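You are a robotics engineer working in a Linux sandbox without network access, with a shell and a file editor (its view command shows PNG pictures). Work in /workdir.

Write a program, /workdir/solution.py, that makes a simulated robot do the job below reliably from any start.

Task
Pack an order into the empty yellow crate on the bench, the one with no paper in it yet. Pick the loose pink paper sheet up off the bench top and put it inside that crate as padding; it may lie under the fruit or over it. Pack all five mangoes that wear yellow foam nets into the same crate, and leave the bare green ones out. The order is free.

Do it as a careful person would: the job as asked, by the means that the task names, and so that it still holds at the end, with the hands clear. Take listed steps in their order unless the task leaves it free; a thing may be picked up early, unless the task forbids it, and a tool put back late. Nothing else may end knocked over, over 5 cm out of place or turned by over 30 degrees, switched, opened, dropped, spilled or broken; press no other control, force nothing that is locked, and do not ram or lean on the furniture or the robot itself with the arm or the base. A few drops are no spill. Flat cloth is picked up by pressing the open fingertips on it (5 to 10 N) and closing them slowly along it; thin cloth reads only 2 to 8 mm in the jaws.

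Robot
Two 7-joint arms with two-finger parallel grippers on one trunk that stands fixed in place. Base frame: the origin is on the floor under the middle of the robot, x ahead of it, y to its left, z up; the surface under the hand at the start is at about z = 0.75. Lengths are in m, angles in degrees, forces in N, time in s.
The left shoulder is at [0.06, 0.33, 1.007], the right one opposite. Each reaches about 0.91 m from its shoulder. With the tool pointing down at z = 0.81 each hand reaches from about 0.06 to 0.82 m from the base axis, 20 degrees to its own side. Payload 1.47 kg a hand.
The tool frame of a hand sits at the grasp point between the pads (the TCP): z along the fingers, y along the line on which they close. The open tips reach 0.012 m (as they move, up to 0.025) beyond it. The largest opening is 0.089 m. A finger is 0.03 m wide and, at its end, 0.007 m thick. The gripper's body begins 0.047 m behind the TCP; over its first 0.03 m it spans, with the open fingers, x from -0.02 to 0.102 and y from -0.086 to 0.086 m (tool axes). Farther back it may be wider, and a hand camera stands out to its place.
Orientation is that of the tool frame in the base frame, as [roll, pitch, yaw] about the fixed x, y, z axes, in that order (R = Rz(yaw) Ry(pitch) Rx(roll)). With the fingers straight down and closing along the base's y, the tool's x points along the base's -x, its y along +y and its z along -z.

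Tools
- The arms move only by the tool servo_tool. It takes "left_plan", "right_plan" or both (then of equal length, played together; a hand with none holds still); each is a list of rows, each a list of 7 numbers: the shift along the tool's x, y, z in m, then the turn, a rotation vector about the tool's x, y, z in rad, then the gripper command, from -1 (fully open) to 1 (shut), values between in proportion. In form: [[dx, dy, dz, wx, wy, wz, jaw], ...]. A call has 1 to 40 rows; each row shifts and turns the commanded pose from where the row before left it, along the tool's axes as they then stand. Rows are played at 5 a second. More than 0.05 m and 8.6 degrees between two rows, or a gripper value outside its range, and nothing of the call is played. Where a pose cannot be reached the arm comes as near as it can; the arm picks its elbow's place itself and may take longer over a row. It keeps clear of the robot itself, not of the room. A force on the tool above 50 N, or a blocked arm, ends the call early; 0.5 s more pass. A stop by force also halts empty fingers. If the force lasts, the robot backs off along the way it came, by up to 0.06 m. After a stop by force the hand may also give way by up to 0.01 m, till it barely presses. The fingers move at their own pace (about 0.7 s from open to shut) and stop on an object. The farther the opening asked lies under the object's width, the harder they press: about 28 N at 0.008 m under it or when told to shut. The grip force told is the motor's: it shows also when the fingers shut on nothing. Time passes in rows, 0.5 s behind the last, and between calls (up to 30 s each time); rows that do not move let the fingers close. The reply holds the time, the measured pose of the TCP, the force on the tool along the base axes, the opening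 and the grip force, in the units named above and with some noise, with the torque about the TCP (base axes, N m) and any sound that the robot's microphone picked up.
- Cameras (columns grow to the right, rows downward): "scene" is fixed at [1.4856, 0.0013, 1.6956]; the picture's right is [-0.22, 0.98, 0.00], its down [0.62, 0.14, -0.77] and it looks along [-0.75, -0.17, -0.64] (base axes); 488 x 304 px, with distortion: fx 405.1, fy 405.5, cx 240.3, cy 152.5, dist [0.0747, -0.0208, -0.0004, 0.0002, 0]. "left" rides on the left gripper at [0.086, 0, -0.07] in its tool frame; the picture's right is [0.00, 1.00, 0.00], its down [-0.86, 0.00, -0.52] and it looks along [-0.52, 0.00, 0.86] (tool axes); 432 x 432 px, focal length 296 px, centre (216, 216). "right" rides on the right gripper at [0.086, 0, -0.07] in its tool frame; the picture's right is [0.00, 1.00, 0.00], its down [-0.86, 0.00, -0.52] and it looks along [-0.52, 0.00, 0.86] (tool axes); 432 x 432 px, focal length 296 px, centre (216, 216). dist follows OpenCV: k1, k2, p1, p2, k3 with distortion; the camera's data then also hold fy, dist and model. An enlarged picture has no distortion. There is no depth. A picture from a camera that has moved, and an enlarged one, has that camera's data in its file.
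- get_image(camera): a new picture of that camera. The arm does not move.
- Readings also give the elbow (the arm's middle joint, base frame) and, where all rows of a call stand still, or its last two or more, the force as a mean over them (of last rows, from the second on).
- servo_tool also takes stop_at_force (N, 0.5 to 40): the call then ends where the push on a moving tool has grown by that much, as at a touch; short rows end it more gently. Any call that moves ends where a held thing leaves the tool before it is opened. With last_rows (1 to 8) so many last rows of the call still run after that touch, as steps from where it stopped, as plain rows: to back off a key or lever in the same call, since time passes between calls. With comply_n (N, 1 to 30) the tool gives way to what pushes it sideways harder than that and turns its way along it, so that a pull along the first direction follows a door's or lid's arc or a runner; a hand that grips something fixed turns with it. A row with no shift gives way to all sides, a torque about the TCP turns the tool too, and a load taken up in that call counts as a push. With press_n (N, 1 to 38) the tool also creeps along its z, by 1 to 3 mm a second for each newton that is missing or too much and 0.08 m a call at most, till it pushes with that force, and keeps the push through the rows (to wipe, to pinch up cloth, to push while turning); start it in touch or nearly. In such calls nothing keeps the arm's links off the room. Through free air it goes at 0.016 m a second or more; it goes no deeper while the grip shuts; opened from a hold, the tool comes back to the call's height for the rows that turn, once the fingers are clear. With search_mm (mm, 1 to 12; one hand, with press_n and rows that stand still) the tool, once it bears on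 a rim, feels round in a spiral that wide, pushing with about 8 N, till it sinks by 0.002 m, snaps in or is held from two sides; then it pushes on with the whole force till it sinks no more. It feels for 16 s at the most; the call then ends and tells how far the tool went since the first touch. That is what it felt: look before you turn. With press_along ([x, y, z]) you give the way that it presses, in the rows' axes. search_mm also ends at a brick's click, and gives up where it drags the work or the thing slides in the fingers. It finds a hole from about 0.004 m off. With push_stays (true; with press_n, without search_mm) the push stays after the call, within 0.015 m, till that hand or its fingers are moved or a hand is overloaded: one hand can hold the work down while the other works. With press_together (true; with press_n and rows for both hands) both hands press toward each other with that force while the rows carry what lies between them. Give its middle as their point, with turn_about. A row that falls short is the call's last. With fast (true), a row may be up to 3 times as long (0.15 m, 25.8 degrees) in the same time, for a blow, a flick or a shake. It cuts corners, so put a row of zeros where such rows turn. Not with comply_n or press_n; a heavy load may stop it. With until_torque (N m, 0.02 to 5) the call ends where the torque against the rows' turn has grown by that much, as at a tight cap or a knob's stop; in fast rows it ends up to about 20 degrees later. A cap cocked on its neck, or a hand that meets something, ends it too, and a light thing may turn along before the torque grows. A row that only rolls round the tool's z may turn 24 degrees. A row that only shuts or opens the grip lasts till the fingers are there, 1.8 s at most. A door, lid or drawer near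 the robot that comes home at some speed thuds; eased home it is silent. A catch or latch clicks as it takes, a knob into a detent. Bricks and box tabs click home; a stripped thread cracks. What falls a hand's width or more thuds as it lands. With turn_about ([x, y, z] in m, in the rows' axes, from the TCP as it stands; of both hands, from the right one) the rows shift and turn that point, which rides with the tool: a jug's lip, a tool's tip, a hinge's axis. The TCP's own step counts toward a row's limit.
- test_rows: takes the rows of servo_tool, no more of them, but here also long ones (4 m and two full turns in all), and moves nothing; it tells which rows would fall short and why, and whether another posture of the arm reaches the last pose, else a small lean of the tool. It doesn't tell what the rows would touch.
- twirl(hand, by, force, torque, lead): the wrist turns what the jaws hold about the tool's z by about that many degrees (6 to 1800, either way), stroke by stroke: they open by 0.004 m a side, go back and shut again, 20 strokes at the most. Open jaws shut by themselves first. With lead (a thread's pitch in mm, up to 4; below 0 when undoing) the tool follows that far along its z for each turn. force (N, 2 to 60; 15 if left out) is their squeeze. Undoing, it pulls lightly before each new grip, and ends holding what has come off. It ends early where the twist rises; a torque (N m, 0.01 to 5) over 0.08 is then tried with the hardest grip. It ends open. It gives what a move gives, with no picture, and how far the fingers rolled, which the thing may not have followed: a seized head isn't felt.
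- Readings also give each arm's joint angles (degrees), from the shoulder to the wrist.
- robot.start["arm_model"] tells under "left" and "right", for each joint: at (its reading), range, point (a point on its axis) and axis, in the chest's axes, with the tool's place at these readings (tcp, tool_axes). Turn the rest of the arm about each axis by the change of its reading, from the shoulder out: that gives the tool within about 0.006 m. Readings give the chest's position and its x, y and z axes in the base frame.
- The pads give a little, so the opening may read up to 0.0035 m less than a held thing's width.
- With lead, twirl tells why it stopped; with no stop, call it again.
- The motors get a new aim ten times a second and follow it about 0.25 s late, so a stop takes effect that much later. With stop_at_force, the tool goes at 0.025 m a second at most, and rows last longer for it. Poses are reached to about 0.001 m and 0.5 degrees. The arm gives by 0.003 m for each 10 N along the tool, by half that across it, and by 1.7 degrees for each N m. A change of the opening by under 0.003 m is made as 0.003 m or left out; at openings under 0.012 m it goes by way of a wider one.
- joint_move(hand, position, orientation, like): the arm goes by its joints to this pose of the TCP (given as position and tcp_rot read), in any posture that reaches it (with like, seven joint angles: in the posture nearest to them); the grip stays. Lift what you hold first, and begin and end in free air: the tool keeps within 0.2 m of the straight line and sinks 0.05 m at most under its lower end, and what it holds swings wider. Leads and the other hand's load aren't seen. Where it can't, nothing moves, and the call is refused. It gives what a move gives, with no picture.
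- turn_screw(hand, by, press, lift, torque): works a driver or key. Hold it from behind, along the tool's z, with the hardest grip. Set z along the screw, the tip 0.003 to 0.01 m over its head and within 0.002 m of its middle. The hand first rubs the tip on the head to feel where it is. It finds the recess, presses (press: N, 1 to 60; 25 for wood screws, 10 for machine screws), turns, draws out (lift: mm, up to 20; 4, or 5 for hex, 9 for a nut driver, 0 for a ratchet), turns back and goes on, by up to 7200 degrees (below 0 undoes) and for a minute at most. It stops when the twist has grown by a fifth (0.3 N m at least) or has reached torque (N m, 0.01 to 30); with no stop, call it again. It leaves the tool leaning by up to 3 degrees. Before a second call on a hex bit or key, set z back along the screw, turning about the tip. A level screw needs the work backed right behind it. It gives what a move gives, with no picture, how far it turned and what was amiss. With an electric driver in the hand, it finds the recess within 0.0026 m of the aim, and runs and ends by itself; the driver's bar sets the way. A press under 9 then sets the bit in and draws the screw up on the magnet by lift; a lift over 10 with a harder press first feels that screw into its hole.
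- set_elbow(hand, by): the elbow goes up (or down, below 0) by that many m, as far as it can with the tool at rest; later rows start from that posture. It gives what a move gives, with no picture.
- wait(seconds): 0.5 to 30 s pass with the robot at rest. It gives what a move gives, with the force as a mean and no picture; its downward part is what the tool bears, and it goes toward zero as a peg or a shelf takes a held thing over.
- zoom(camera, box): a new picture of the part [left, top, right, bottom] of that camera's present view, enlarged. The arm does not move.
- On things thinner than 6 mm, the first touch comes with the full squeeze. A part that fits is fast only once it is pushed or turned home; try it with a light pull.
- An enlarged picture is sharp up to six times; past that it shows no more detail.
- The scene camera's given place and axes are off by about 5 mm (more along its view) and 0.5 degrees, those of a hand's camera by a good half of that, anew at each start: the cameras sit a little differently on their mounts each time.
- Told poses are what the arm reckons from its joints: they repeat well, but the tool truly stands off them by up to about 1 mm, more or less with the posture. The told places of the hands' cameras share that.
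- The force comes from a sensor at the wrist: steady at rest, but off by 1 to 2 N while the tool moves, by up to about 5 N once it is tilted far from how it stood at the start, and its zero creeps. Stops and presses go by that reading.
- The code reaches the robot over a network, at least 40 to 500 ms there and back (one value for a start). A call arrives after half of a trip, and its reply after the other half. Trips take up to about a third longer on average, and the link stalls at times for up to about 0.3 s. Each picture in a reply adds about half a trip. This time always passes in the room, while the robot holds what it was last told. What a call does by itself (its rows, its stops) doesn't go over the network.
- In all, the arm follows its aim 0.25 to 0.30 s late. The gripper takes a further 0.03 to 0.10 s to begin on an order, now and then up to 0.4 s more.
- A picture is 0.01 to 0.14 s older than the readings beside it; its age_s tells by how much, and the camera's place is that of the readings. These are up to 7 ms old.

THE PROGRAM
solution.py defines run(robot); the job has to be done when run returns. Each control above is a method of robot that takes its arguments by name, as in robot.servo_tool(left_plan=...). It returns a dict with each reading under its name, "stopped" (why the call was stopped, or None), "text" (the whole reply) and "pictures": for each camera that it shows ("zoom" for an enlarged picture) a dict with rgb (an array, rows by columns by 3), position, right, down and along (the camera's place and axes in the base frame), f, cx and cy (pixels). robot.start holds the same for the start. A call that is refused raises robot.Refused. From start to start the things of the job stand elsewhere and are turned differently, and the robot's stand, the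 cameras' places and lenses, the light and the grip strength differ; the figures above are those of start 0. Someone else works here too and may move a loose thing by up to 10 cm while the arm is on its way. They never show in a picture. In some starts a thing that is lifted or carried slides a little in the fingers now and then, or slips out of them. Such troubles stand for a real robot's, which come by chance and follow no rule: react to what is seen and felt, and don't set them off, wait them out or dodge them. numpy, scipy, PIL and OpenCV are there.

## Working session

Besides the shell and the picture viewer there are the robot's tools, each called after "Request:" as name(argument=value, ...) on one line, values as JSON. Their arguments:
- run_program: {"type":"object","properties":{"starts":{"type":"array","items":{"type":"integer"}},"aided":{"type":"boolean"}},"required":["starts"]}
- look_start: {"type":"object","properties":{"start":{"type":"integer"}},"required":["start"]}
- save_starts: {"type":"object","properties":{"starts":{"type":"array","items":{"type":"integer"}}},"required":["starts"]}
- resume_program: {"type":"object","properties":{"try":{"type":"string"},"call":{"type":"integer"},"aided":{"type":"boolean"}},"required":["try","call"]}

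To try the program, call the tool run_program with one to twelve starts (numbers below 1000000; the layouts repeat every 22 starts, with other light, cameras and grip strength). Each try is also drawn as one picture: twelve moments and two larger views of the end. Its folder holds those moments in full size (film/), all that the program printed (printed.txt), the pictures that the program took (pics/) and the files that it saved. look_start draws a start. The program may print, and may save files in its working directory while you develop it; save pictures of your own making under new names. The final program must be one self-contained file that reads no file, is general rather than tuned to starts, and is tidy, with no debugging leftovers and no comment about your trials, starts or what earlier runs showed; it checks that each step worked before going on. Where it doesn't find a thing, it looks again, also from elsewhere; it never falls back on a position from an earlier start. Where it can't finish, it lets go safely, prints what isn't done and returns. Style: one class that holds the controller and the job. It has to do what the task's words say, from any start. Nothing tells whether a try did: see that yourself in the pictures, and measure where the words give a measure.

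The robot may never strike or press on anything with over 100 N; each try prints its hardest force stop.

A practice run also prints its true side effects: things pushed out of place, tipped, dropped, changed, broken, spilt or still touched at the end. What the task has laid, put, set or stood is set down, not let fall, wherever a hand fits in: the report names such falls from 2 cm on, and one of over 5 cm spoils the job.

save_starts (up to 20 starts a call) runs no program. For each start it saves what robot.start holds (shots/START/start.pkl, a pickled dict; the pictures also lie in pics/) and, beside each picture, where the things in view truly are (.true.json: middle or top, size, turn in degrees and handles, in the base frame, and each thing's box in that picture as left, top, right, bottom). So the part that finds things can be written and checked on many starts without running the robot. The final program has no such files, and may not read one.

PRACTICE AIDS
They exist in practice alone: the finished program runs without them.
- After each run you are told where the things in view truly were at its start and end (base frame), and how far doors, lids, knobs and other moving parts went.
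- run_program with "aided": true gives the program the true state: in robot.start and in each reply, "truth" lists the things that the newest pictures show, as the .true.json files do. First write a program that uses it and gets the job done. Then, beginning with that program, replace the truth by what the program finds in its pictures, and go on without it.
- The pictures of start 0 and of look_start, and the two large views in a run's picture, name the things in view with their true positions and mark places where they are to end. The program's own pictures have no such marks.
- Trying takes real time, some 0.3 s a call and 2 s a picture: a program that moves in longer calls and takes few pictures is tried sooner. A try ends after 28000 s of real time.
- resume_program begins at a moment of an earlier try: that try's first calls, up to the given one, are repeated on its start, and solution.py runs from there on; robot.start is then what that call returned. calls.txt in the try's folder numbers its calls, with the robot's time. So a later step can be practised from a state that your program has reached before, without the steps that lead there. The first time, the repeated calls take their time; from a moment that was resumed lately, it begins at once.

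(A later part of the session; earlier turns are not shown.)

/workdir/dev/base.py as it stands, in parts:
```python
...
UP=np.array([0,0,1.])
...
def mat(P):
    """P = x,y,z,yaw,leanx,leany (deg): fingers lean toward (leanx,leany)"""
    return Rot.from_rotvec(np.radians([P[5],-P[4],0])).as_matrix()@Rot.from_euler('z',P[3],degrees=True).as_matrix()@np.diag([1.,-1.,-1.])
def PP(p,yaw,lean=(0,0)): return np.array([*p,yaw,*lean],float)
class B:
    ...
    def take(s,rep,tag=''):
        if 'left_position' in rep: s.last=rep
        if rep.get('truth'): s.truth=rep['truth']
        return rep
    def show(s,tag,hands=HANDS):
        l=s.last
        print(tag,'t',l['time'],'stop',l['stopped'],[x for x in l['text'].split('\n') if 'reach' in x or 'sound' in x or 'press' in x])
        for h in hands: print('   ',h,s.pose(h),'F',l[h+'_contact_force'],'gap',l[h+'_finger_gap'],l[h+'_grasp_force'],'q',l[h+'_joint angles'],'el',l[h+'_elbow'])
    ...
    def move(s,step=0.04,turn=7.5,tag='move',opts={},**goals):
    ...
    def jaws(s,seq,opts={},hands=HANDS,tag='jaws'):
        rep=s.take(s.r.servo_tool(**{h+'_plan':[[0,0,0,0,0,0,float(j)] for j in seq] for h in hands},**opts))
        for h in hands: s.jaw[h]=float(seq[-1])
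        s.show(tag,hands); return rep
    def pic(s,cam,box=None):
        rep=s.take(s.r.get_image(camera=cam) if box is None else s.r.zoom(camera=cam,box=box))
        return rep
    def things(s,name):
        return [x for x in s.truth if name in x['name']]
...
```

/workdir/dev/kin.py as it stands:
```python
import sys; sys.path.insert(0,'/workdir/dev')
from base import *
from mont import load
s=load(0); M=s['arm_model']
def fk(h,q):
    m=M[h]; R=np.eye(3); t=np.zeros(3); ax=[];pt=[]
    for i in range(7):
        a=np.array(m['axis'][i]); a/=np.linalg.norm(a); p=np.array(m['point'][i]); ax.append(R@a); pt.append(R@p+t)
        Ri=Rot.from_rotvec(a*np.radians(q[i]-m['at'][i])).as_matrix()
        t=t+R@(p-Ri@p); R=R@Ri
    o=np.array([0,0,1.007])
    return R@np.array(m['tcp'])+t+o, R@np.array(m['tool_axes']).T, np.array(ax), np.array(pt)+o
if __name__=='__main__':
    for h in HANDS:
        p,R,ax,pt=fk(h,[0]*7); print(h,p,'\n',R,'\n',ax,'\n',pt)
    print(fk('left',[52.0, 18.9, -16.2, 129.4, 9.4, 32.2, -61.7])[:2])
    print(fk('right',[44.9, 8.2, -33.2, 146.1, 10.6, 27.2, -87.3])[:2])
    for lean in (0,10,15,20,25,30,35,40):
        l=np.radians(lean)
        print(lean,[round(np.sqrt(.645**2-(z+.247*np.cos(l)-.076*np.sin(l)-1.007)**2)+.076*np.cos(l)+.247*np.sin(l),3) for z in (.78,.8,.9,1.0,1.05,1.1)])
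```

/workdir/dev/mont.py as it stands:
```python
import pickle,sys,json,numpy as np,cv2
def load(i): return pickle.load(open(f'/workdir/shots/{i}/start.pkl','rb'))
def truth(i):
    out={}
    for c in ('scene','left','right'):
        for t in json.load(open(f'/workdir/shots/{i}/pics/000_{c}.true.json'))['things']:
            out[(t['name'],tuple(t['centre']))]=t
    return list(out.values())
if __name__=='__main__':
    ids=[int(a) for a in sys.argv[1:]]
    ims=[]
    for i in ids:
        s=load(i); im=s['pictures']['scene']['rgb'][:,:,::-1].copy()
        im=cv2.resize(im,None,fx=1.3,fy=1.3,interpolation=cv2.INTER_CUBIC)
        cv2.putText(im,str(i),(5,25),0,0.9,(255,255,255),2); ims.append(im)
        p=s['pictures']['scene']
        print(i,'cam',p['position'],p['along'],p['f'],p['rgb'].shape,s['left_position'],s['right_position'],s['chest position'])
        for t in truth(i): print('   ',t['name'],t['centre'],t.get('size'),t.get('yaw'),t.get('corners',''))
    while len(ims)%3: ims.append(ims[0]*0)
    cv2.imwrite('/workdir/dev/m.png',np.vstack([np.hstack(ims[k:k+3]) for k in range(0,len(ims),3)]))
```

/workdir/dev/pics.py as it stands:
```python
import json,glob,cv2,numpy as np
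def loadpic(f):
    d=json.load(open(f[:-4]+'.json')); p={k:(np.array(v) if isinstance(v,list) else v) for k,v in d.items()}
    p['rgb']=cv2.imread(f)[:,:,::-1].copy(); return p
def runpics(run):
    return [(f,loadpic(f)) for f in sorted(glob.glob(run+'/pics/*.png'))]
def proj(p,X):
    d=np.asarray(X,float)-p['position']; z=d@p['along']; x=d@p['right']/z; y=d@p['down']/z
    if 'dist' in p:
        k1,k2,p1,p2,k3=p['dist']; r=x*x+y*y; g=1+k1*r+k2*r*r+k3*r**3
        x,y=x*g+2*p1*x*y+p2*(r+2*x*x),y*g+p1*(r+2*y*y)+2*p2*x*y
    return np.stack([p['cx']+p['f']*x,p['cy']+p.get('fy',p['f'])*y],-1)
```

```bash
cd /workdir; cut -c1-215 runs/007_start10/printed.txt | head -48; ls runs/007_start10 runs/007_start10/pics | tr '\n' ' '
```

```text
move t 3.4 stop None []
    left [  0.4498   0.1199   1.0499 -90.0997  -0.1997   0.2003] F [-0.2, 0.3, 0.0] gap 0.0887 0.2 q [39.6, -7.0, -10.6, 110.8, -1.4, 76.4, -60.6] el [0.078, 0.3277, 1.304]
    right [ 0.4502 -0.2505  1.1207 89.8414  0.046  45.0001] F [-0.3, -0.3, 0.3] gap 0.0887 0.1 q [54.3, -30.1, -52.8, 118.8, 21.8, 77.2, -89.4] el [0.0241, -0.4519, 1.2759]
jaws t 5.2 stop None []
    right [ 0.4501 -0.2502  1.1205 89.9413 -0.0327 44.9001] F [-0.5, -0.5, 0.0] gap 0.0 20.1 q [54.3, -30.1, -52.8, 118.9, 21.7, 77.2, -89.4] el [0.0241, -0.4519, 1.2759]
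jaws t 6.9 stop None []
    right [ 0.4501 -0.2502  1.1205 89.9413 -0.0327 44.9001] F [-0.2, -0.7, 0.0] gap 0.0887 0.0 q [54.3, -30.1, -52.8, 118.9, 21.7, 77.2, -89.4] el [0.0241, -0.4519, 1.2759]
move t 12.5 stop None []
    right [  0.4495  -0.2191   1.1197 -90.1      0.0002   0.1   ] F [-0.2, -0.3, -0.4] gap 0.0887 0.0 q [20.7, -13.4, -4.2, 105.9, -0.9, 87.4, 106.7] el [0.045, -0.34, 1.3041]
move t 14.7 stop None []
    right [  0.4508  -0.1804   1.0799 -89.5608  -0.0869  55.1015] F [-0.6, -0.5, -0.2] gap 0.0887 0.2 q [24.9, -17.0, -27.3, 128.0, 49.3, 76.0, 71.7] el [0.0328, -0.369, 1.3009]
move t 15.5 stop None []
    left [  0.4502   0.1201   1.0795 -89.7      0.1      0.0005] F [0.1, 0.2, -0.4] gap 0.0887 0.1 q [39.4, -7.2, -10.3, 106.3, -1.3, 80.7, -60.3] el [0.0769, 0.3281, 1.3038]
move t 18.5 stop None []
    left [0.4502 0.1204 1.0801 0.     0.1    0.    ] F [-0.1, 0.2, -0.1] gap 0.0887 0.1 q [33.1, -7.1, -4.5, 106.1, -0.6, 80.9, 28.7] el [0.0747, 0.3251, 1.3041]
move t 20.9 stop None []
    right [  0.4498  -0.2997   1.1507 -90.5003  -0.2017  -0.1982] F [-0.5, -0.4, 0.4] gap 0.0887 0.0 q [18.5, -14.8, -11.4, 101.7, -3.1, 93.1, 97.8] el [0.0389, -0.348, 1.3029]
move t 23.0 stop stopped in row 8 (left hand): the arm was blocked (forearm on something outside); the commanded pose is now the measured one []
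    left [  0.3245   0.2853   1.018  -21.8996  -0.5012   0.0937] F [0.2, 0.6, 0.0] gap 0.0887 0.0 q [31.0, -44.0, -15.7, 143.6, -10.9, 79.9, -0.4] el [-0.0761, 0.4279, 1.253]
move t 24.7 stop stopped in row 2 (left hand): the arm was blocked; the commanded pose is now the measured one ['hardest press of base, trunk or arm so far: 33 N']
    left [  0.3214   0.2889   1.0059 -22.4     -0.9245   0.3811] F [-0.1, 0.3, -0.1] gap 0.0887 0.1 q [26.9, -43.7, -13.4, 145.7, -9.5, 78.4, -3.2] el [-0.0821, 0.4159, 1.2542]
move t 34.7 stop None ['hardest press of base, trunk or arm so far: 33 N']
    left [  0.2838   0.3413   0.7822 -29.1     -0.      -0.    ] F [0.3, 0.4, -0.4] gap 0.0887 0.2 q [16.2, -28.3, -28.1, 177.0, -25.8, 30.9, -15.6] el [-0.027, 0.3811, 1.287]
jaws t 37.2 stop None ['hardest press of base, trunk or arm so far: 33 N']
    left [  0.2842   0.3415   0.7848 -29.       0.0485   0.0875] F [0.3, 1.7, 3.5] gap 0.0626 21.0 q [16.1, -29.1, -27.8, 176.9, -25.8, 31.8, -15.5] el [-0.0312, 0.382, 1.2861]
jaws t 38.2 stop None ['hardest press of base, trunk or arm so far: 33 N']
    left [  0.2842   0.3414   0.7849 -29.       0.0485   0.0875] F [0.1, 1.4, 3.6] gap 0.0626 20.2 q [16.1, -29.1, -27.8, 176.9, -25.7, 31.9, -15.5] el [-0.0312, 0.382, 1.2861]
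move t 39.6 stop None ['hardest press of base, trunk or arm so far: 33 N']
    left [  0.35     0.2994   0.898  -28.9997  -0.3109   0.058 ] F [0.0, 0.4, -3.3] gap 0.0598 20.0 q [28.0, -33.0, -21.8, 156.8, -14.2, 55.5, -11.3] el [-0.0362, 0.4028, 1.279]
w t 41.2 stop None ['hardest press of base, trunk or arm so far: 33 N']
    left [  0.3504   0.2996   0.8983 -28.9998  -0.2234   0.0095] F [-0.1, 0.4, -3.2] gap 0.0598 20.1 q [28.0, -33.0, -21.9, 156.8, -14.2, 55.4, -11.3] el [-0.0362, 0.4028, 1.279]
move t 42.4 stop None ['hardest press of base, trunk or arm so far: 33 N']
    left [  0.2832   0.341    0.8191 -29.0003   0.2139  -0.2329] F [-0.2, 0.1, -3.1] gap 0.0598 20.0 q [16.4, -40.6, -26.7, 175.6, -24.4, 44.2, -15.6] el [-0.082, 0.3959, 1.26]
move t 44.7 stop stopped in row 9 (left hand): the force on the tool changed by as much as was asked; the commanded pose now lies on the row's line, as far along as the tool got ['hardest press of base, trunk or arm
    left [  0.2843   0.3415   0.7854 -29.0003   0.2139  -0.2329] F [-0.4, 0.6, -3.2] gap 0.0598 20.3 q [16.5, -29.6, -28.8, 177.0, -26.3, 32.0, -15.4] el [-0.0329, 0.3841, 1.284]
jaws t 46.8 stop None ['hardest press of base, trunk or arm so far: 33 N']
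    left [  0.2846   0.3415   0.7858 -29.       0.1454   0.2624] F [0.0, 0.3, -0.1] gap 0.0802 0.1 q [16.4, -29.5, -28.3, 176.9, -26.4, 32.2, -14.8] el [-0.033, 0.3829, 1.285]
move t 48.1 stop None ['hardest press of base, trunk or arm so far: 33 N']
    left [  0.2838   0.341    0.8994 -28.8998   0.1842   0.1268] F [0.0, 0.6, 0.0] gap 0.0802 0.0 q [17.7, -53.2, -20.5, 167.1, -18.1, 65.3, -16.1] el [-0.1301, 0.4101, 1.222]
move t 49.1 stop None ['hardest press of base, trunk or arm so far: 33 N']
    left [  0.2598   0.3409   0.8602 -28.8992  -0.4076  -0.1177] F [0.2, 0.4, -0.1] gap 0.0802 0.0 q [14.6, -56.6, -21.7, 175.1, -20.4, 61.5, -16.6] el [-0.1458, 0.4041, 1.2088]
move t 49.9 stop None ['hardest press of base, trunk or arm so far: 33 N']
    left [  0.2403   0.3408   0.8603 -29.2007   0.2516  -0.3697] F [0.0, -0.2, -0.3] gap 0.0802 0.1 q [12.3, -65.9, -20.7, 178.5, -20.2, 67.0, -17.6] el [-0.1779, 0.4009, 1.1711]
move t 50.6 stop None ['hardest press of base, trunk or arm so far: 33 N']
    left [  0.2191   0.341    0.8591 -29.2      0.0976   0.1746] F [0.1, 0.1, 0.0] gap 0.0802 0.1 q [10.4, -75.6, -19.0, 181.4, -19.3, 74.3, -18.3] el [-0.204, 0.396, 1.128]

.......................................................................................................................................................................................................................
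runs/007_start10: calls.txt film film.png g-90.pkl g0.pkl pics printed.txt solution.py  runs/007_start10/pics: 000_left.json 000_left.png 000_right.json 000_right.png 000_scene.json 000_scene.png 009_right.json 009_right.png 012_right.json 012_right.png 017_left.json 017_left.png 020_left.json 020_left.png 024_left.json 024_left.png 029_left.json 029_left.png 
```

View /workdir/runs/007_start10/film.png

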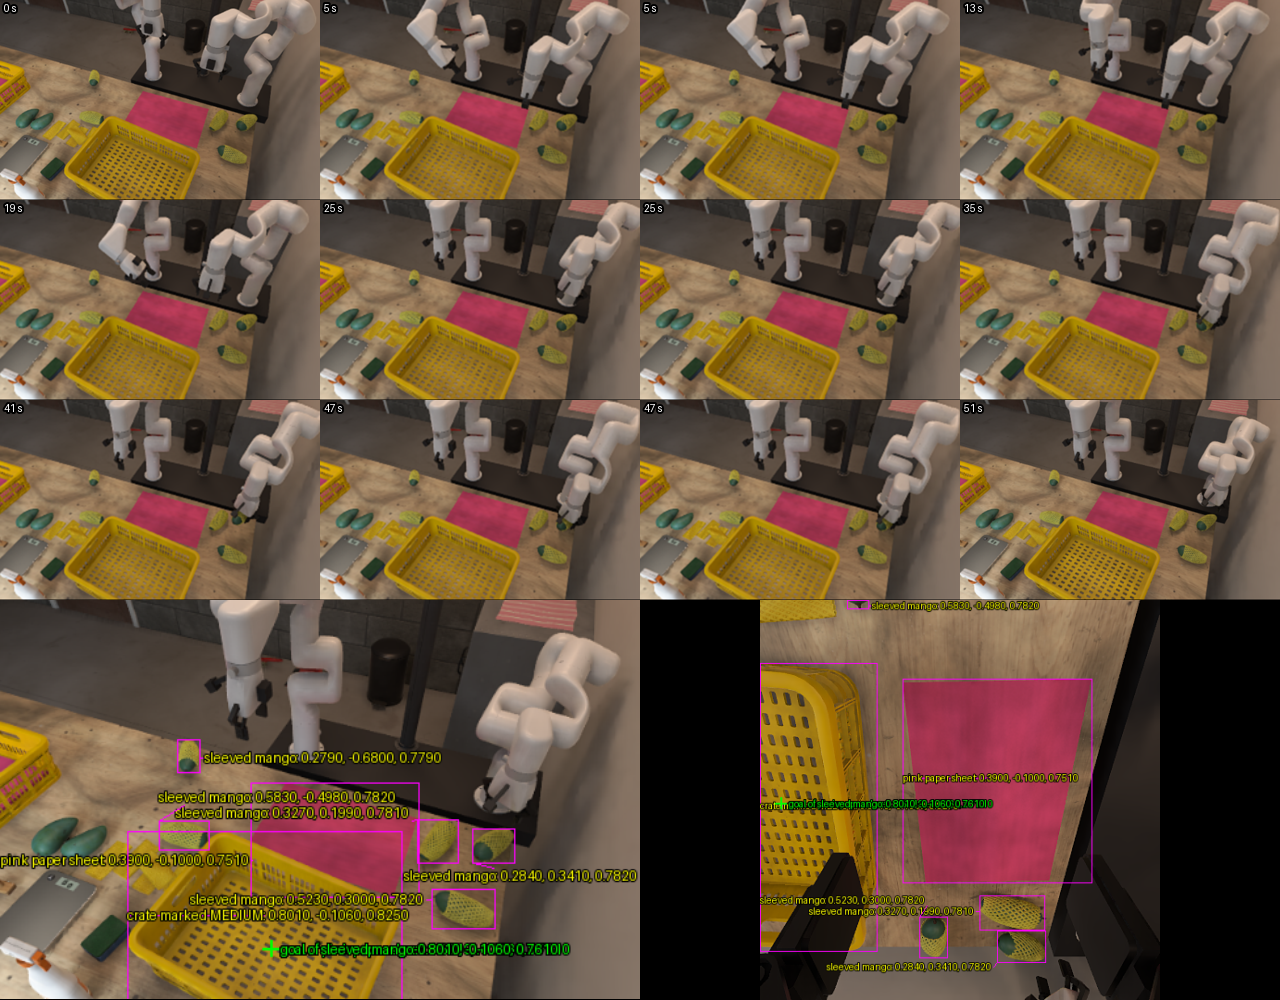

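```bash
cd /workdir/dev; cat > g.py <<'E'
from pics import *
import pickle
from scipy.spatial.transform import Rotation as Rot
ims=[]
for n,ax in (('g-90',1),('g0',0)):
    s=pickle.load(open(f'../runs/007_start10/{n}.pkl','rb')); p=s['pictures']['right']
    t=np.array(s['left_position']); R=Rot.from_euler('xyz',s['left_tcp_rot'],degrees=True).as_matrix()
    a,z=np.meshgrid(np.arange(-.14,.14,.0005),np.arange(-.26,.04,.0005))
    u=proj(p,t+a[...,None]*R[:,ax]+z[...,None]*R[:,2]).astype(np.float32)
    im=cv2.remap((255*(p['rgb'][:,:,::-1]/255.)**.5).astype(np.uint8),u[...,0],u[...,1],cv2.INTER_CUBIC)
    for k in range(0,560,40): cv2.line(im,(k,0),(k,600),(0,255,0) if k!=280 else (0,0,255),1); cv2.putText(im,str((k-280)//2),(k+1,595),0,.35,(255,255,255))
    for k in range(0,600,40): cv2.line(im,(0,k),(560,k),(0,255,0) if k!=520 else (0,0,255),1); cv2.putText(im,str((k-520)//2),(0,k-2),0,.35,(255,255,255))
    ims.append(im)
b=[cv2.resize(cv2.imread(f'../runs/007_start10/pics/{k}_left.png'),(280,280)) for k in ('017','020','024','029')]
cv2.imwrite('m.png',np.vstack([np.hstack(ims)[:,:1120],np.hstack(b)]))
E
python3 g.py; cd ..; cat > dev/e1.py <<'E'
def run(robot):
    s=B(robot); t0=time.time(); seen=set()
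    ms=sorted(s.things('sleeved mango'),key=lambda m:m['centre'][1])
    key=round(s.things('paper')[0]['centre'][0]+s.things('paper')[0]['centre'][1],2)
    want={.34:(6,9),.29:(12,15)}[key]
    h='right'
    for m,F in zip(ms[:2],want):
        c=np.array(m['centre']); yaw=(m['yaw']+90)%180-90
        s.move(right=PP(c+UP*.2,yaw)); s.move(right=PP(c+UP*.002,yaw),step=.02)
        g=.078; out=[]
        def ask(g):
            s.jaw[h]=1-2*g/.089
            s.take(robot.servo_tool(right_plan=[[0,0,0,0,0,0,s.jaw[h]]]*2)); l=s.last
            out.append((round(g,4),l[h+'_finger_gap'],l[h+'_grasp_force'],l[h+'_contact_force'][2]))
            for x in l['text'].split('\n'):
                if x.split(':')[0] not in seen: seen.add(x.split(':')[0]); print('NEW',x)
            return l[h+'_grasp_force']
        while g>.05:
            f=ask(g)
            if f>1.5: break
            g-=.0031
        for k in range(3):
            if abs(f-F)<1: break
            g-=(F-f)/3500
            ask(g+.006); f=ask(g)
        print('want',F,m['size'],out)
        s.move(right=PP(c+UP*.04,yaw),step=.01); s.move(right=PP(c+[0,.03,.04],yaw+30)); s.move(right=PP(c+[0,0,.02],yaw)); s.pic(h); print([(x['centre'],x['tilt']) for x in s.things('sleeved') if np.linalg.norm(x['centre']-c)<.06],c)
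        s.move(right=PP(c-UP*.01,yaw),step=.005,opts=dict(stop_at_force=4))
        s.jaws([-1],hands=[h]); s.move(right=PP(c+UP*.2,yaw))
    # posture tests
    for like in ([10,-10,20,100,0,90,20],[-10,-10,40,100,0,90,20]):
        s.take(robot.joint_move(hand='left',position=[.45,.2,1.15],orientation=[180,0,0],like=like)); s.show('jm',['left'])
    for P in (PP([.37,.19,.97],0),PP([.37,.19,.87],0),PP([.75,0,.98],0,(25,-5)),PP([.45,.2,1.15],0)): s.move(left=P)
    print('.'*1500)
E
cat dev/base.py dev/e1.py > solution.py
```

```text
Traceback (most recent call last):
  File "/workdir/dev/g.py", line 6, in <module>
    s=pickle.load(open(f'../runs/007_start10/{n}.pkl','rb')); p=s['pictures']['right']
                                                                ~~~~~~~~~~~~~^^^^^^^^^
KeyError: 'right'
```

View /workdir/dev/m.png

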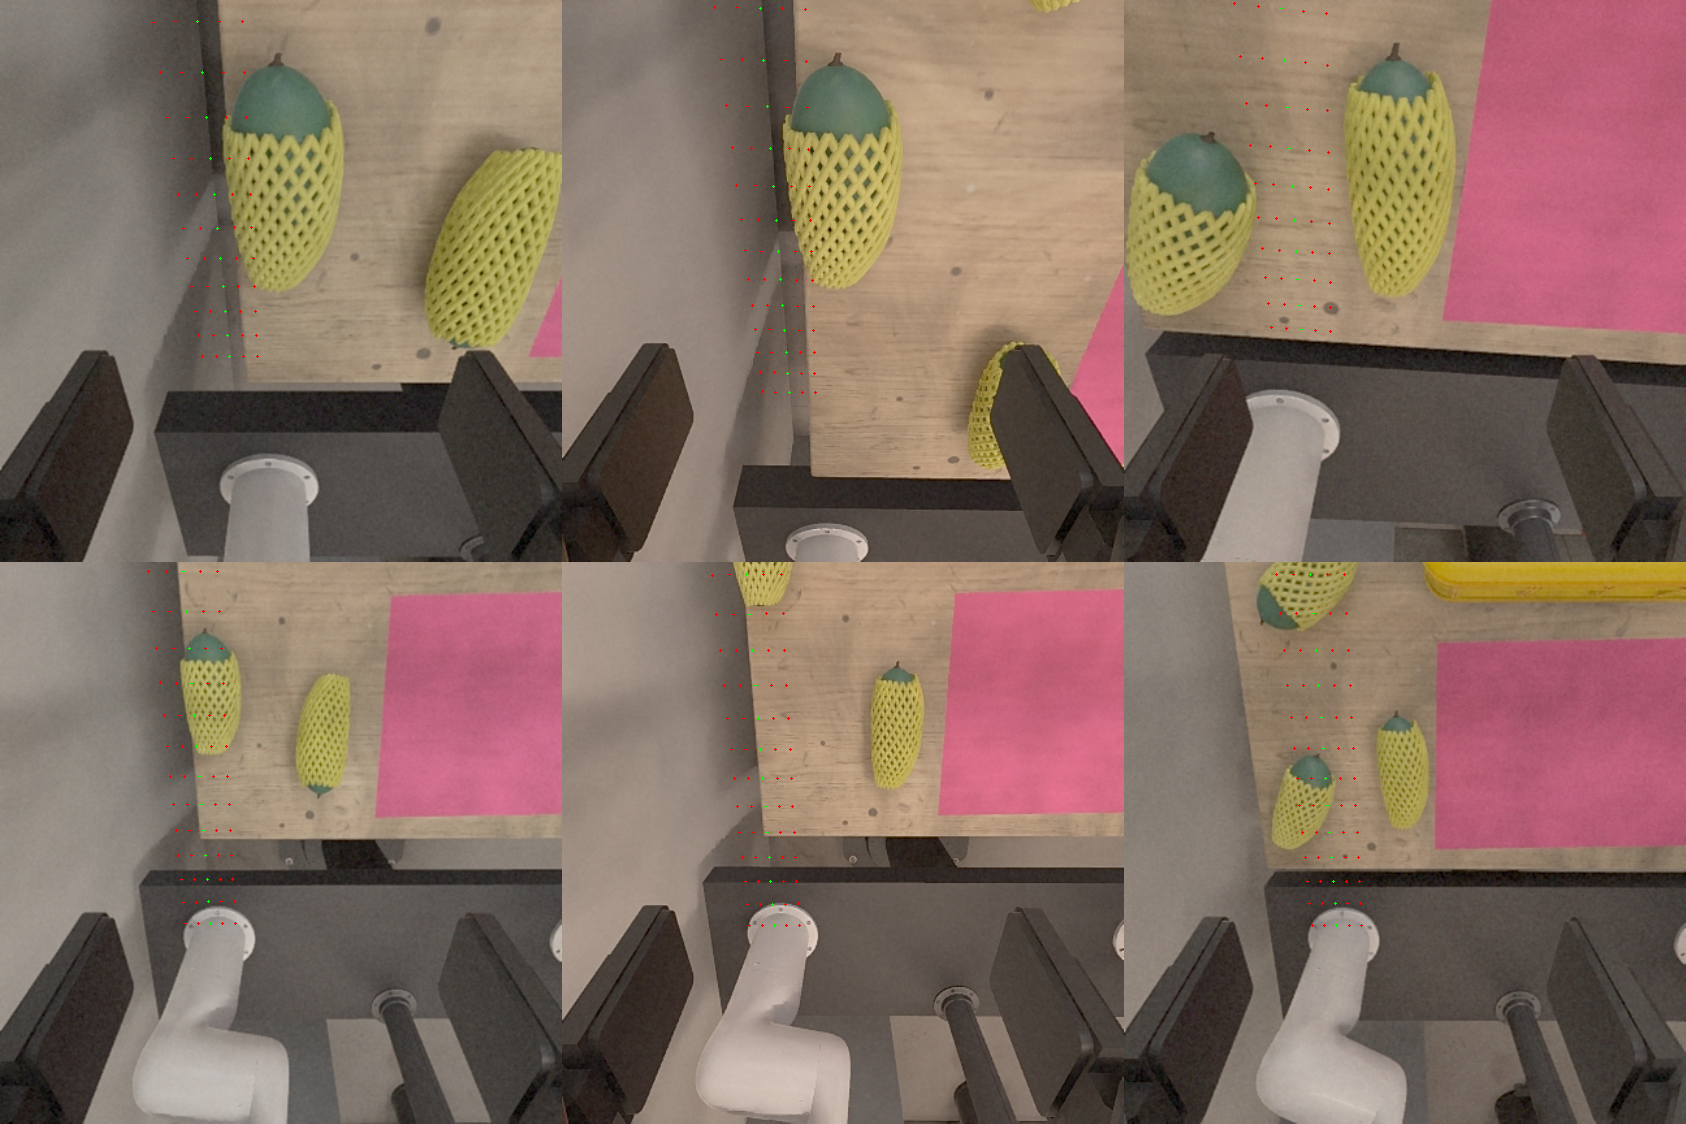

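Request:
run_program(starts=[4,1], aided=true)

```text
start 4: the program ran to its end; ended at 70 s after 41 calls; force stops 0; side effects: none; picture: runs/008_start4/film.png
truly, at the start (base frame, m): pink paper sheet middle [0.44, -0.1, 0.751], its own corners [[0.286, 0.122, 0.75], [0.294, -0.328, 0.75], [0.594, -0.322, 0.75], [0.586, 0.127, 0.75]], 100% lying open; crate marked MEDIUM middle [0.8, -0.1, 0.825], turned -90.0 degrees; sleeved mango middle [0.383, 0.332, 0.782], turned 52.0 degrees; sleeved mango middle [0.387, 0.197, 0.781], turned 172.0 degrees; sleeved mango middle [0.732, 0.329, 0.782], turned -89.0 degrees; sleeved mango middle [0.524, -0.431, 0.782], turned 179.0 degrees; sleeved mango middle [0.344, -0.668, 0.779], turned 118.0 degrees
truly, at the end (base frame, m): pink paper sheet middle [0.44, -0.1, 0.751], its own corners [[0.286, 0.122, 0.75], [0.294, -0.328, 0.75], [0.594, -0.322, 0.75], [0.586, 0.127, 0.75]], 100% lying open; crate marked MEDIUM middle [0.8, -0.1, 0.825], turned -90.0 degrees; sleeved mango middle [0.383, 0.332, 0.782], turned 52.0 degrees; sleeved mango middle [0.387, 0.197, 0.781], turned 172.0 degrees; sleeved mango middle [0.732, 0.329, 0.782], turned -89.0 degrees; sleeved mango middle [0.524, -0.431, 0.782], turned 179.0 degrees; sleeved mango middle [0.344, -0.669, 0.779], turned 118.0 degrees; foam sleeve middle [0.74, -0.434, 0.758], its own corners [[0.676, -0.41, 0.759], [0.68, -0.468, 0.76], [0.804, -0.459, 0.757], [0.8, -0.402, 0.76]], 100% lying open; foam sleeve middle [0.76, -0.51, 0.77], its own corners [[0.71, -0.557, 0.773], [0.763, -0.578, 0.775], [0.811, -0.464, 0.766], [0.758, -0.442, 0.771]], 100% lying open; foam sleeve middle [0.765, -0.511, 0.757], its own corners [[0.704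, -0.48, 0.76], [0.701, -0.537, 0.756], [0.826, -0.543, 0.76], [0.829, -0.485, 0.757]], 100% lying open; foam sleeve middle [0.745, -0.587, 0.758], its own corners [[0.688, -0.548, 0.757], [0.679, -0.605, 0.761], [0.802, -0.626, 0.758], [0.811, -0.569, 0.759]], 100% lying open; mango stalk middle [0.87, -0.43, 0.753], turned -70.0 degrees
, 92.3, 16.8] el [0.052, 0.3221, 1.3039]
jm t 61.3 stop None []
    left [ 0.4498  0.1996  1.1499  0.0998  0.2002 -0.0997] F [-0.2, 0.4, 0.0] gap 0.0888 0.0 q [-17.4, -13.2, 30.2, 98.6, 6.7, 92.6, 12.5] el [0.0459, 0.2978, 1.303]
move t 63.0 stop None []
    left [ 0.3689  0.1911  0.9705  0.1    -0.1    -0.0002] F [-0.3, 0.6, 0.4] gap 0.0888 0.1 q [-12.1, -30.5, 31.6, 140.5, 16.8, 67.2, 9.2] el [-0.0419, 0.2801, 1.282]
move t 64.4 stop None []
    left [ 0.37    0.1901  0.8695 -0.3    -0.2     0.001 ] F [-0.3, 0.2, 0.1] gap 0.0888 0.0 q [-12.5, -20.4, 37.1, 150.8, 16.7, 47.1, 11.0] el [0.0051, 0.2848, 1.296]
move t 67.3 stop None []
    left [ 0.7508  0.0007  0.9808  0.2265 24.7466 -4.4945] F [-0.3, 0.0, 0.3] gap 0.0888 0.0 q [10.8, 48.7, 31.6, 56.9, -36.8, 57.9, 42.4] el [0.2998, 0.2559, 1.1669]
move t 70.0 stop None []
    left [ 0.4495  0.2018  1.1469  0.0974  0.6009 -0.499 ] F [-0.2, 0.3, -0.2] gap 0.0888 0.0 q [-24.2, -15.1, 34.9, 99.9, 9.0, 91.8, 10.3] el [0.041, 0.288, 1.3009]
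............................................................................................................................................................................................................................................................................................................................................................................................................................................................................................................................................................................................................................................................................................................................................................................................................................................................................................................................................................................................................................................................................................................................................................................................................................................................................................................................................................................................................................................................................................................................................................

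start 1: the program ran to its end; ended at 93 s after 47 calls; force stops 0; side effects: none; picture: runs/008_start1/film.png
truly, at the start (base frame, m): pink paper sheet middle [0.44, -0.15, 0.751], its own corners [[0.286, 0.072, 0.75], [0.294, -0.378, 0.75], [0.594, -0.372, 0.75], [0.586, 0.077, 0.75]], 100% lying open; crate marked MEDIUM middle [0.8, -0.15, 0.825], turned -90.0 degrees; sleeved mango middle [0.397, 0.268, 0.782], turned 0.0 degrees; sleeved mango middle [0.389, 0.172, 0.781], turned 7.0 degrees; sleeved mango middle [0.766, 0.217, 0.782], turned -5.0 degrees; sleeved mango middle [0.288, -0.545, 0.782], turned -75.0 degrees; sleeved mango middle [0.54, -0.569, 0.779], turned 164.0 degrees
truly, at the end (base frame, m): pink paper sheet middle [0.44, -0.15, 0.751], its own corners [[0.286, 0.072, 0.75], [0.294, -0.378, 0.75], [0.594, -0.372, 0.75], [0.586, 0.077, 0.75]], 100% lying open; crate marked MEDIUM middle [0.8, -0.15, 0.825], turned -90.0 degrees; sleeved mango middle [0.397, 0.268, 0.782], turned 0.0 degrees; sleeved mango middle [0.389, 0.172, 0.781], turned 7.0 degrees; sleeved mango middle [0.766, 0.217, 0.782], turned -5.0 degrees; sleeved mango middle [0.289, -0.544, 0.782], turned -75.0 degrees; sleeved mango middle [0.54, -0.568, 0.779], turned 165.0 degrees
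.0, 92.4, 16.8] el [0.0531, 0.322, 1.3041]
jm t 82.5 stop None []
    left [ 0.4493  0.2     1.1496  0.      0.     -0.1   ] F [0.0, 0.1, 0.4] gap 0.0888 0.0 q [-16.6, -13.0, 29.5, 98.5, 6.4, 92.8, 12.7] el [0.047, 0.2988, 1.3031]
move t 84.5 stop None []
    left [ 0.37    0.19    0.9702  0.1     0.     -0.    ] F [-0.2, 0.0, 0.2] gap 0.0888 0.1 q [-11.5, -30.1, 31.2, 140.3, 16.4, 66.9, 9.6] el [-0.0407, 0.2819, 1.283]
move t 86.1 stop None []
    left [ 0.3701  0.1902  0.8709  0.     -0.1    -0.    ] F [-0.1, 0.0, 0.2] gap 0.0888 0.0 q [-11.8, -20.5, 36.4, 150.8, 16.5, 47.3, 11.5] el [0.0049, 0.287, 1.2958]
move t 89.6 stop None []
    left [ 0.7498 -0.0006  0.9797  0.0417 25.1362 -4.8444] F [0.6, 0.4, 0.3] gap 0.0888 0.0 q [10.6, 47.9, 31.0, 58.5, -36.2, 56.4, 42.4] el [0.2979, 0.2579, 1.1699]
move t 92.7 stop None []
    left [ 0.4502  0.2007  1.1507 -0.0002  0.2    -0.1   ] F [-0.7, 0.0, 0.8] gap 0.0888 0.1 q [-22.4, -13.7, 34.1, 98.3, 7.7, 92.9, 11.4] el [0.0459, 0.292, 1.3021]
.........................................................................................................................................................................................................................................................................................................................................................................................................................................................................................................................................................................................................................................................................................................................................................................................................................................................................................................................................................................................................................................................................................................................................................................................................................................................................................................................................................................................................................................................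...................................................................................................
```

```bash
cd /workdir/dev; sed -i "s#p=s\['pictures'\]\['right'\]#p=loadpic('../runs/007_start10/pics/'+('009' if ax else '012')+'_right.png')#" g.py; python3 g.py; cd ..; for r in 4 1; do grep -E "^want|^\[\(" runs/008_start$r/printed.txt; grep -A1 -E "^move.*(stopped)" runs/008_start$r/printed.txt | cut -c1-130;  done; grep NEW runs/008_start4/printed.txt | grep -v left_ | cut -c1-100 | tr '\n' '|'; grep -A8 -m1 "^want" runs/008_start4/printed.txt | grep right | cut -c1-130
```

```text
want 6 [0.158, 0.066, 0.062] [(0.078, 0.078, 0.1, -0.1), (0.0749, 0.0748, 0.1, -0.1), (0.0718, 0.072, 0.1, 0.1), (0.0687, 0.0688, 0.1, -0.1), (0.0656, 0.066, 0.0, -0.2), (0.0625, 0.0648, 0.1, 0.0), (0.0594, 0.0607, 5.3, 0.8)]
[([0.345, -0.669, 0.789], 19)] [ 0.344 -0.668  0.779]
want 9 [0.153, 0.072, 0.067] [(0.078, 0.0775, 0.0, 0.2), (0.0749, 0.0744, 0.1, 0.2), (0.0718, 0.0716, 0.1, 0.1), (0.0687, 0.0696, 1.9, 0.4), (0.0727, 0.0725, 0.0, 0.0), (0.0667, 0.0679, 4.5, 1.3), (0.0714, 0.0712, 0.0, 0.2), (0.0654, 0.0672, 7.4, 0.4), (0.0709, 0.0712, 0.1, 0.2), (0.0649, 0.0672, 7.6, 2.7)]
[([0.525, -0.431, 0.793], 18)] [ 0.524 -0.431  0.782]
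move t 25.1 stop stopped in row 5 (right hand): the force on the tool changed by as much as was asked; the commanded pose now lies
    right [  0.3433  -0.6678   0.7827 -61.8      0.0945  -0.1763] F [0.0, 0.5, -1.9] gap 0.0607 5.1 q [-8.3, 17.8, -40.6, 134.3, 2
--
move t 53.2 stop stopped in row 6 (right hand): the force on the tool changed by as much as was asked; the commanded pose now lies
    right [ 0.5234 -0.431   0.7856 -1.2     0.0021  0.1   ] F [0.2, 0.0, -0.1] gap 0.0668 9.4 q [13.1, 19.8, -25.3, 127.1, 14.4, 3
want 12 [0.158, 0.066, 0.062] [(0.078, 0.078, 0.1, -0.1), (0.0749, 0.0748, 0.0, 0.0), (0.0718, 0.072, 0.1, -0.1), (0.0687, 0.0688, 0.1, 0.1), (0.0656, 0.066, 0.7, 0.3), (0.0625, 0.0636, 3.9, 0.9), (0.0662, 0.0664, 0.1, 0.1), (0.0602, 0.0624, 5.4, 1.5), (0.0643, 0.0628, 5.6, 1.6), (0.0583, 0.0616, 10.2, 3.1), (0.0638, 0.0592, 0.1, 0.0), (0.0578, 0.06, 7.6, 0.6)]
[([0.541, -0.568, 0.79], 21)] [ 0.54  -0.569  0.779]
want 15 [0.153, 0.072, 0.067] [(0.078, 0.078, 0.0, 0.0), (0.0749, 0.0748, 0.0, 0.0), (0.0718, 0.072, 0.9, 0.1), (0.0687, 0.0696, 1.0, 0.3), (0.0656, 0.0672, 4.8, 1.2), (0.0687, 0.0672, 5.7, 1.2), (0.0627, 0.066, 9.6, 1.0), (0.0671, 0.068, 3.3, 0.7), (0.0611, 0.0652, 13.5, 2.6), (0.0667, 0.068, 3.1, 0.6), (0.0607, 0.0644, 12.3, 3.3)]
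[([0.288, -0.545, 0.798], 5)] [ 0.288 -0.545  0.782]
move t 36.3 stop stopped in row 6 (right hand): the force on the tool changed by as much as was asked; the commanded pose now lies
    right [  0.5392  -0.5698   0.783  -15.9001  -0.0688   0.1236] F [-0.3, 0.2, -1.8] gap 0.06 6.8 q [12.1, 35.8, -42.2, 111.1, 33
--
move t 73.1 stop stopped in row 5 (right hand): the force on the tool changed by as much as was asked; the commanded pose now lies
    right [  0.288   -0.5451   0.785  -74.9      0.1042  -0.3862] F [0.1, 0.3, -2.2] gap 0.064 11.8 q [14.8, -14.1, -63.3, 159.9, 
NEW time: 11.3|NEW right_position: [0.3437, -0.6674, 0.7804]|NEW right_tcp_rot: [179.9, 0.0, -62.0]|NEW right_contact_force: [-0.2, -0.1, -0.1]|NEW right_mean force: [-0.1, 0.04, 0.01]|NEW right_ft_torque: [0.01, -0.02, 0.0]|NEW right_finger_gap: 0.078|NEW right_grasp_force: 0.1|NEW right_joint angles: [-8.0, 18.4, -40.8, 134.2, 21.7, 33.6, -3.7]|NEW right_elbow: [0.184, -0.382, 1.2718]|NEW right joints allow a turn about the tool's z of: [210.0, -190.0]|NEW chest position: [0.0, 0.0001, 1.007]|NEW chest axes: [[1.0, 0.0, 0.0], [0.0, 1.0, 0.0], [0.0, 0.0, 1.0]]|NEW stopped in row 2 (right hand): the held thing left the tool; the commanded pose is now the measu|    right [  0.3439  -0.6676   0.8186 -62.      -0.0883  -0.0469] F [0.0, 0.0, -2.6] gap 0.0604 4.7 q [-4.4, 12.0, -45.4, 133.7, 1
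    right [  0.3437  -0.6384   0.8196 -32.1     -0.0847   0.0531] F [0.1, -0.3, -2.0] gap 0.0607 4.4 q [-4.9, 6.5, -42.2, 138.4, 7
    right [  0.3444  -0.6685   0.7985 -61.7998   0.1826  -0.129 ] F [0.1, -0.4, -1.4] gap 0.0607 4.8 q [-6.7, 15.4, -42.7, 134.0, 
move t 25.1 stop stopped in row 5 (right hand): the force on the tool changed by as much as was asked; the commanded pose now lies
```

View /workdir/dev/m.png

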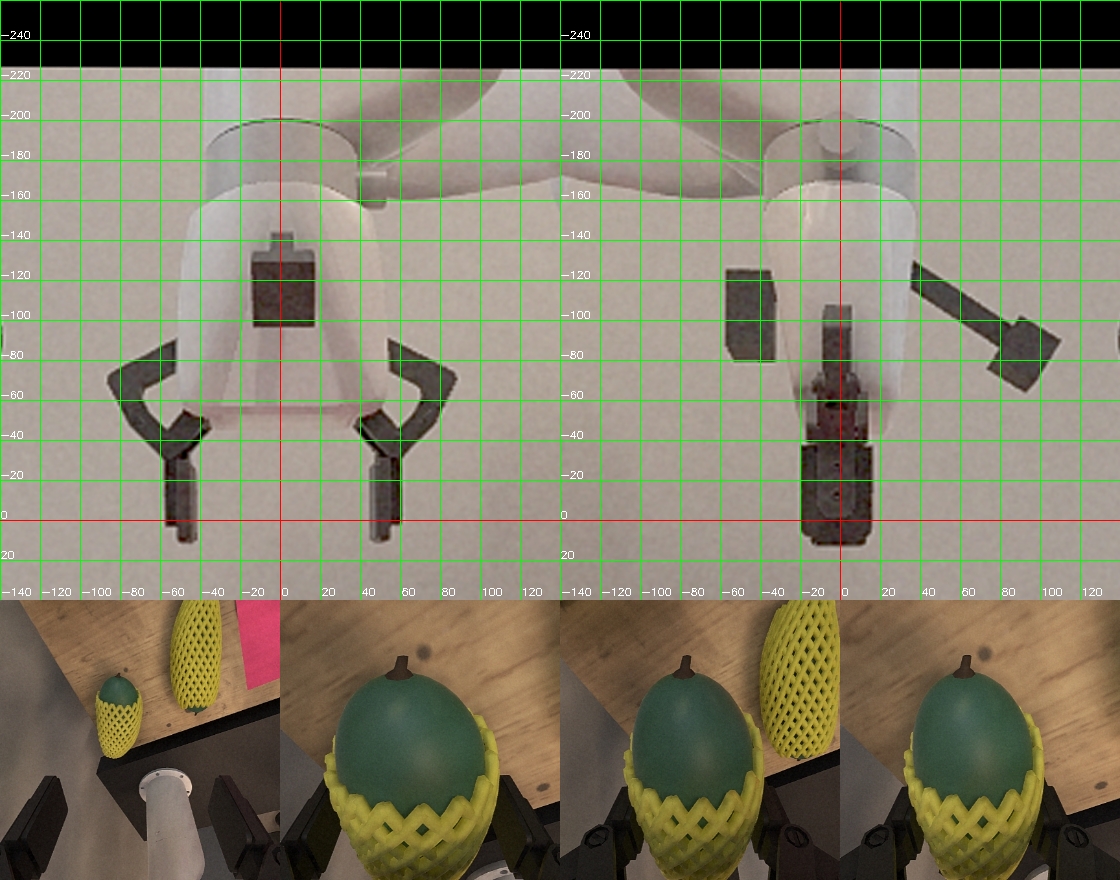

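```bash
cd /workdir/dev; cat > sim.py <<'E'
from kin import *
def step(h,q,p,R,w=np.ones(7)):
    q=np.array(q,float)
    for it in range(6):
        pc,Rc,ax,pt=fk(h,q); e=np.r_[p-pc,Rot.from_matrix(R@Rc.T).as_rotvec()]
        J=np.vstack([np.cross(ax,pc-pt).T,ax.T])
        q+=np.degrees(w*(J.T@np.linalg.solve((J*w)@J.T+1e-5*np.eye(6),e)))
    return q
def path(h,q,A,Bp,n=20):
    qs=[]
    for P in np.linspace(A,Bp,n): q=step(h,q,P[:3],mat(P)); qs.append(q)
    return qs
def out(q,L=.11,r=.05):
    _,_,ax,pt=fk('left',q); a=ax[3]; return pt[3][1]+L*abs(a[1])+r*np.sqrt(1-a[1]**2)
if __name__=='__main__':
    q=[-17.4, -13.2, 30.2, 98.6, 6.7, 92.6, 12.5]; A=PP([.45,.2,1.15],0)
    for P in (PP([.37,.19,.97],0),PP([.37,.19,.87],0),PP([.75,0,.98],0,(25,-5)),PP([.45,.2,1.15],0)):
        q=path('left',q,A,P)[-1]; A=P; print(q.round(1))
    print(path('left',[33.1,-7.1,-4.5,106.1,-0.6,80.9,28.7],PP([.45,.12,1.08],0),PP([.3245,.2853,1.018],-21.9))[-1].round(1))
    for q in ([31.0,-44.0,-15.7,143.6,-10.9,79.9,-0.4],[26.9,-43.7,-13.4,145.7,-9.5,78.4,-3.2],[17.7,-53.2,-20.5,167.1,-18.1,65.3,-16.1],[14.6,-56.6,-21.7,175.1,-20.4,61.5,-16.6],[28.0,-33.0,-21.8,156.8,-14.2,55.5,-11.3],[13.8,-25.0,-3.0,140.6,-1.5,64.6,11.6],[14.3,-26.4,-2.9,120.3,-1.2,85.6,11.7],[44.1,-10.1,-6.7,88.2,-1.2,101.8,-142.7]):
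        _,_,ax,pt=fk('left',q); print(pt[3],ax[3],round(out(q),3))
E
python3 sim.py; grep -h " left" ../runs/006_start{1,2,8,9}/printed.txt | sed 's/.* el //' | tr '\n' ' '
```

```text
[-11.6 -30.1  31.3 140.4  16.5  66.9   9.6]
[-12.6 -20.6  37.3 150.9  16.9  47.   11.1]
[  9.7  48.5  32.9  58.  -37.7  57.1  42.7]
[-25.8 -14.2  36.9  98.2   8.5  93.2  10.7]
[ 29.2 -44.  -14.4 143.9 -10.1  79.4  -1.3]
[-0.0759  0.4283  1.2529] [ 0.3289  0.9255 -0.1879] 0.549
[-0.082   0.4157  1.2541] [ 0.2906  0.9433 -0.1601] 0.536
[-0.1298  0.4099  1.2219] [ 0.0848  0.9561 -0.2804] 0.53
[-0.1458  0.4037  1.209 ] [ 0.0372  0.9504 -0.3087] 0.524
[-0.0356  0.4029  1.2793] [ 0.1608  0.966  -0.2022] 0.522
[-0.0134  0.3509  1.2947] [ 0.1921  0.9811 -0.0221] 0.468
[-0.02    0.3531  1.2927] [ 0.2027  0.979  -0.0225] 0.471
[0.0643 0.3344 1.3046] [ 0.6086  0.7932 -0.0204] 0.452
[-0.002, 0.3401, 1.2979] [0.0021, 0.3399, 1.2988] [-0.0199, 0.3528, 1.2929] [-0.014, 0.3511, 1.2949] [-0.004, 0.335, 1.2978] [0.001, 0.336, 1.2988] [0.0419, 0.335, 1.304] [0.05, 0.334, 1.304] [-0.003, 0.3369, 1.2981] [0.0011, 0.3371, 1.2991] [0.2251, 0.3231, 1.2549] [0.2158, 0.3231, 1.2608] [-0.005, 0.3279, 1.2981] [-0.0021, 0.329, 1.298] [0.0622, 0.3179, 1.3041] [0.0718, 0.3169, 1.304] 
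```

```bash
cd /workdir/dev; cat > cr.py <<'E'
from pics import *
ims=[]
P=runpics('/workdir/runs/006_start4'); p=[p for f,p in P if f.endswith('007_right.png')][0]; print(p['position'])
for z in (.9,.758):
    x,y=np.meshgrid(np.arange(.22,-.22,-.001),np.arange(.3,-.3,-.001),indexing='ij')
    u=proj(p,np.stack([x+.8,y-.1,x*0+z],-1)).astype(np.float32)
    im=cv2.remap(p['rgb'][:,:,::-1].copy(),u[...,0],u[...,1],cv2.INTER_CUBIC)
    for a,b,c in ((260,180,(255,0,0)),(240,160,(0,0,255)),(230,150,(0,255,0))):
        for sx in (-1,1):
            cv2.line(im,(300+sx*a,200),(300+sx*a,240),c,1); cv2.line(im,(280,220+sx*b),(320,220+sx*b),c,1)
    ims.append(im)
cv2.imwrite('m.png',np.hstack(ims))
E
python3 cr.py
```

```text
[ 0.6371 -0.1378  1.3781]
```

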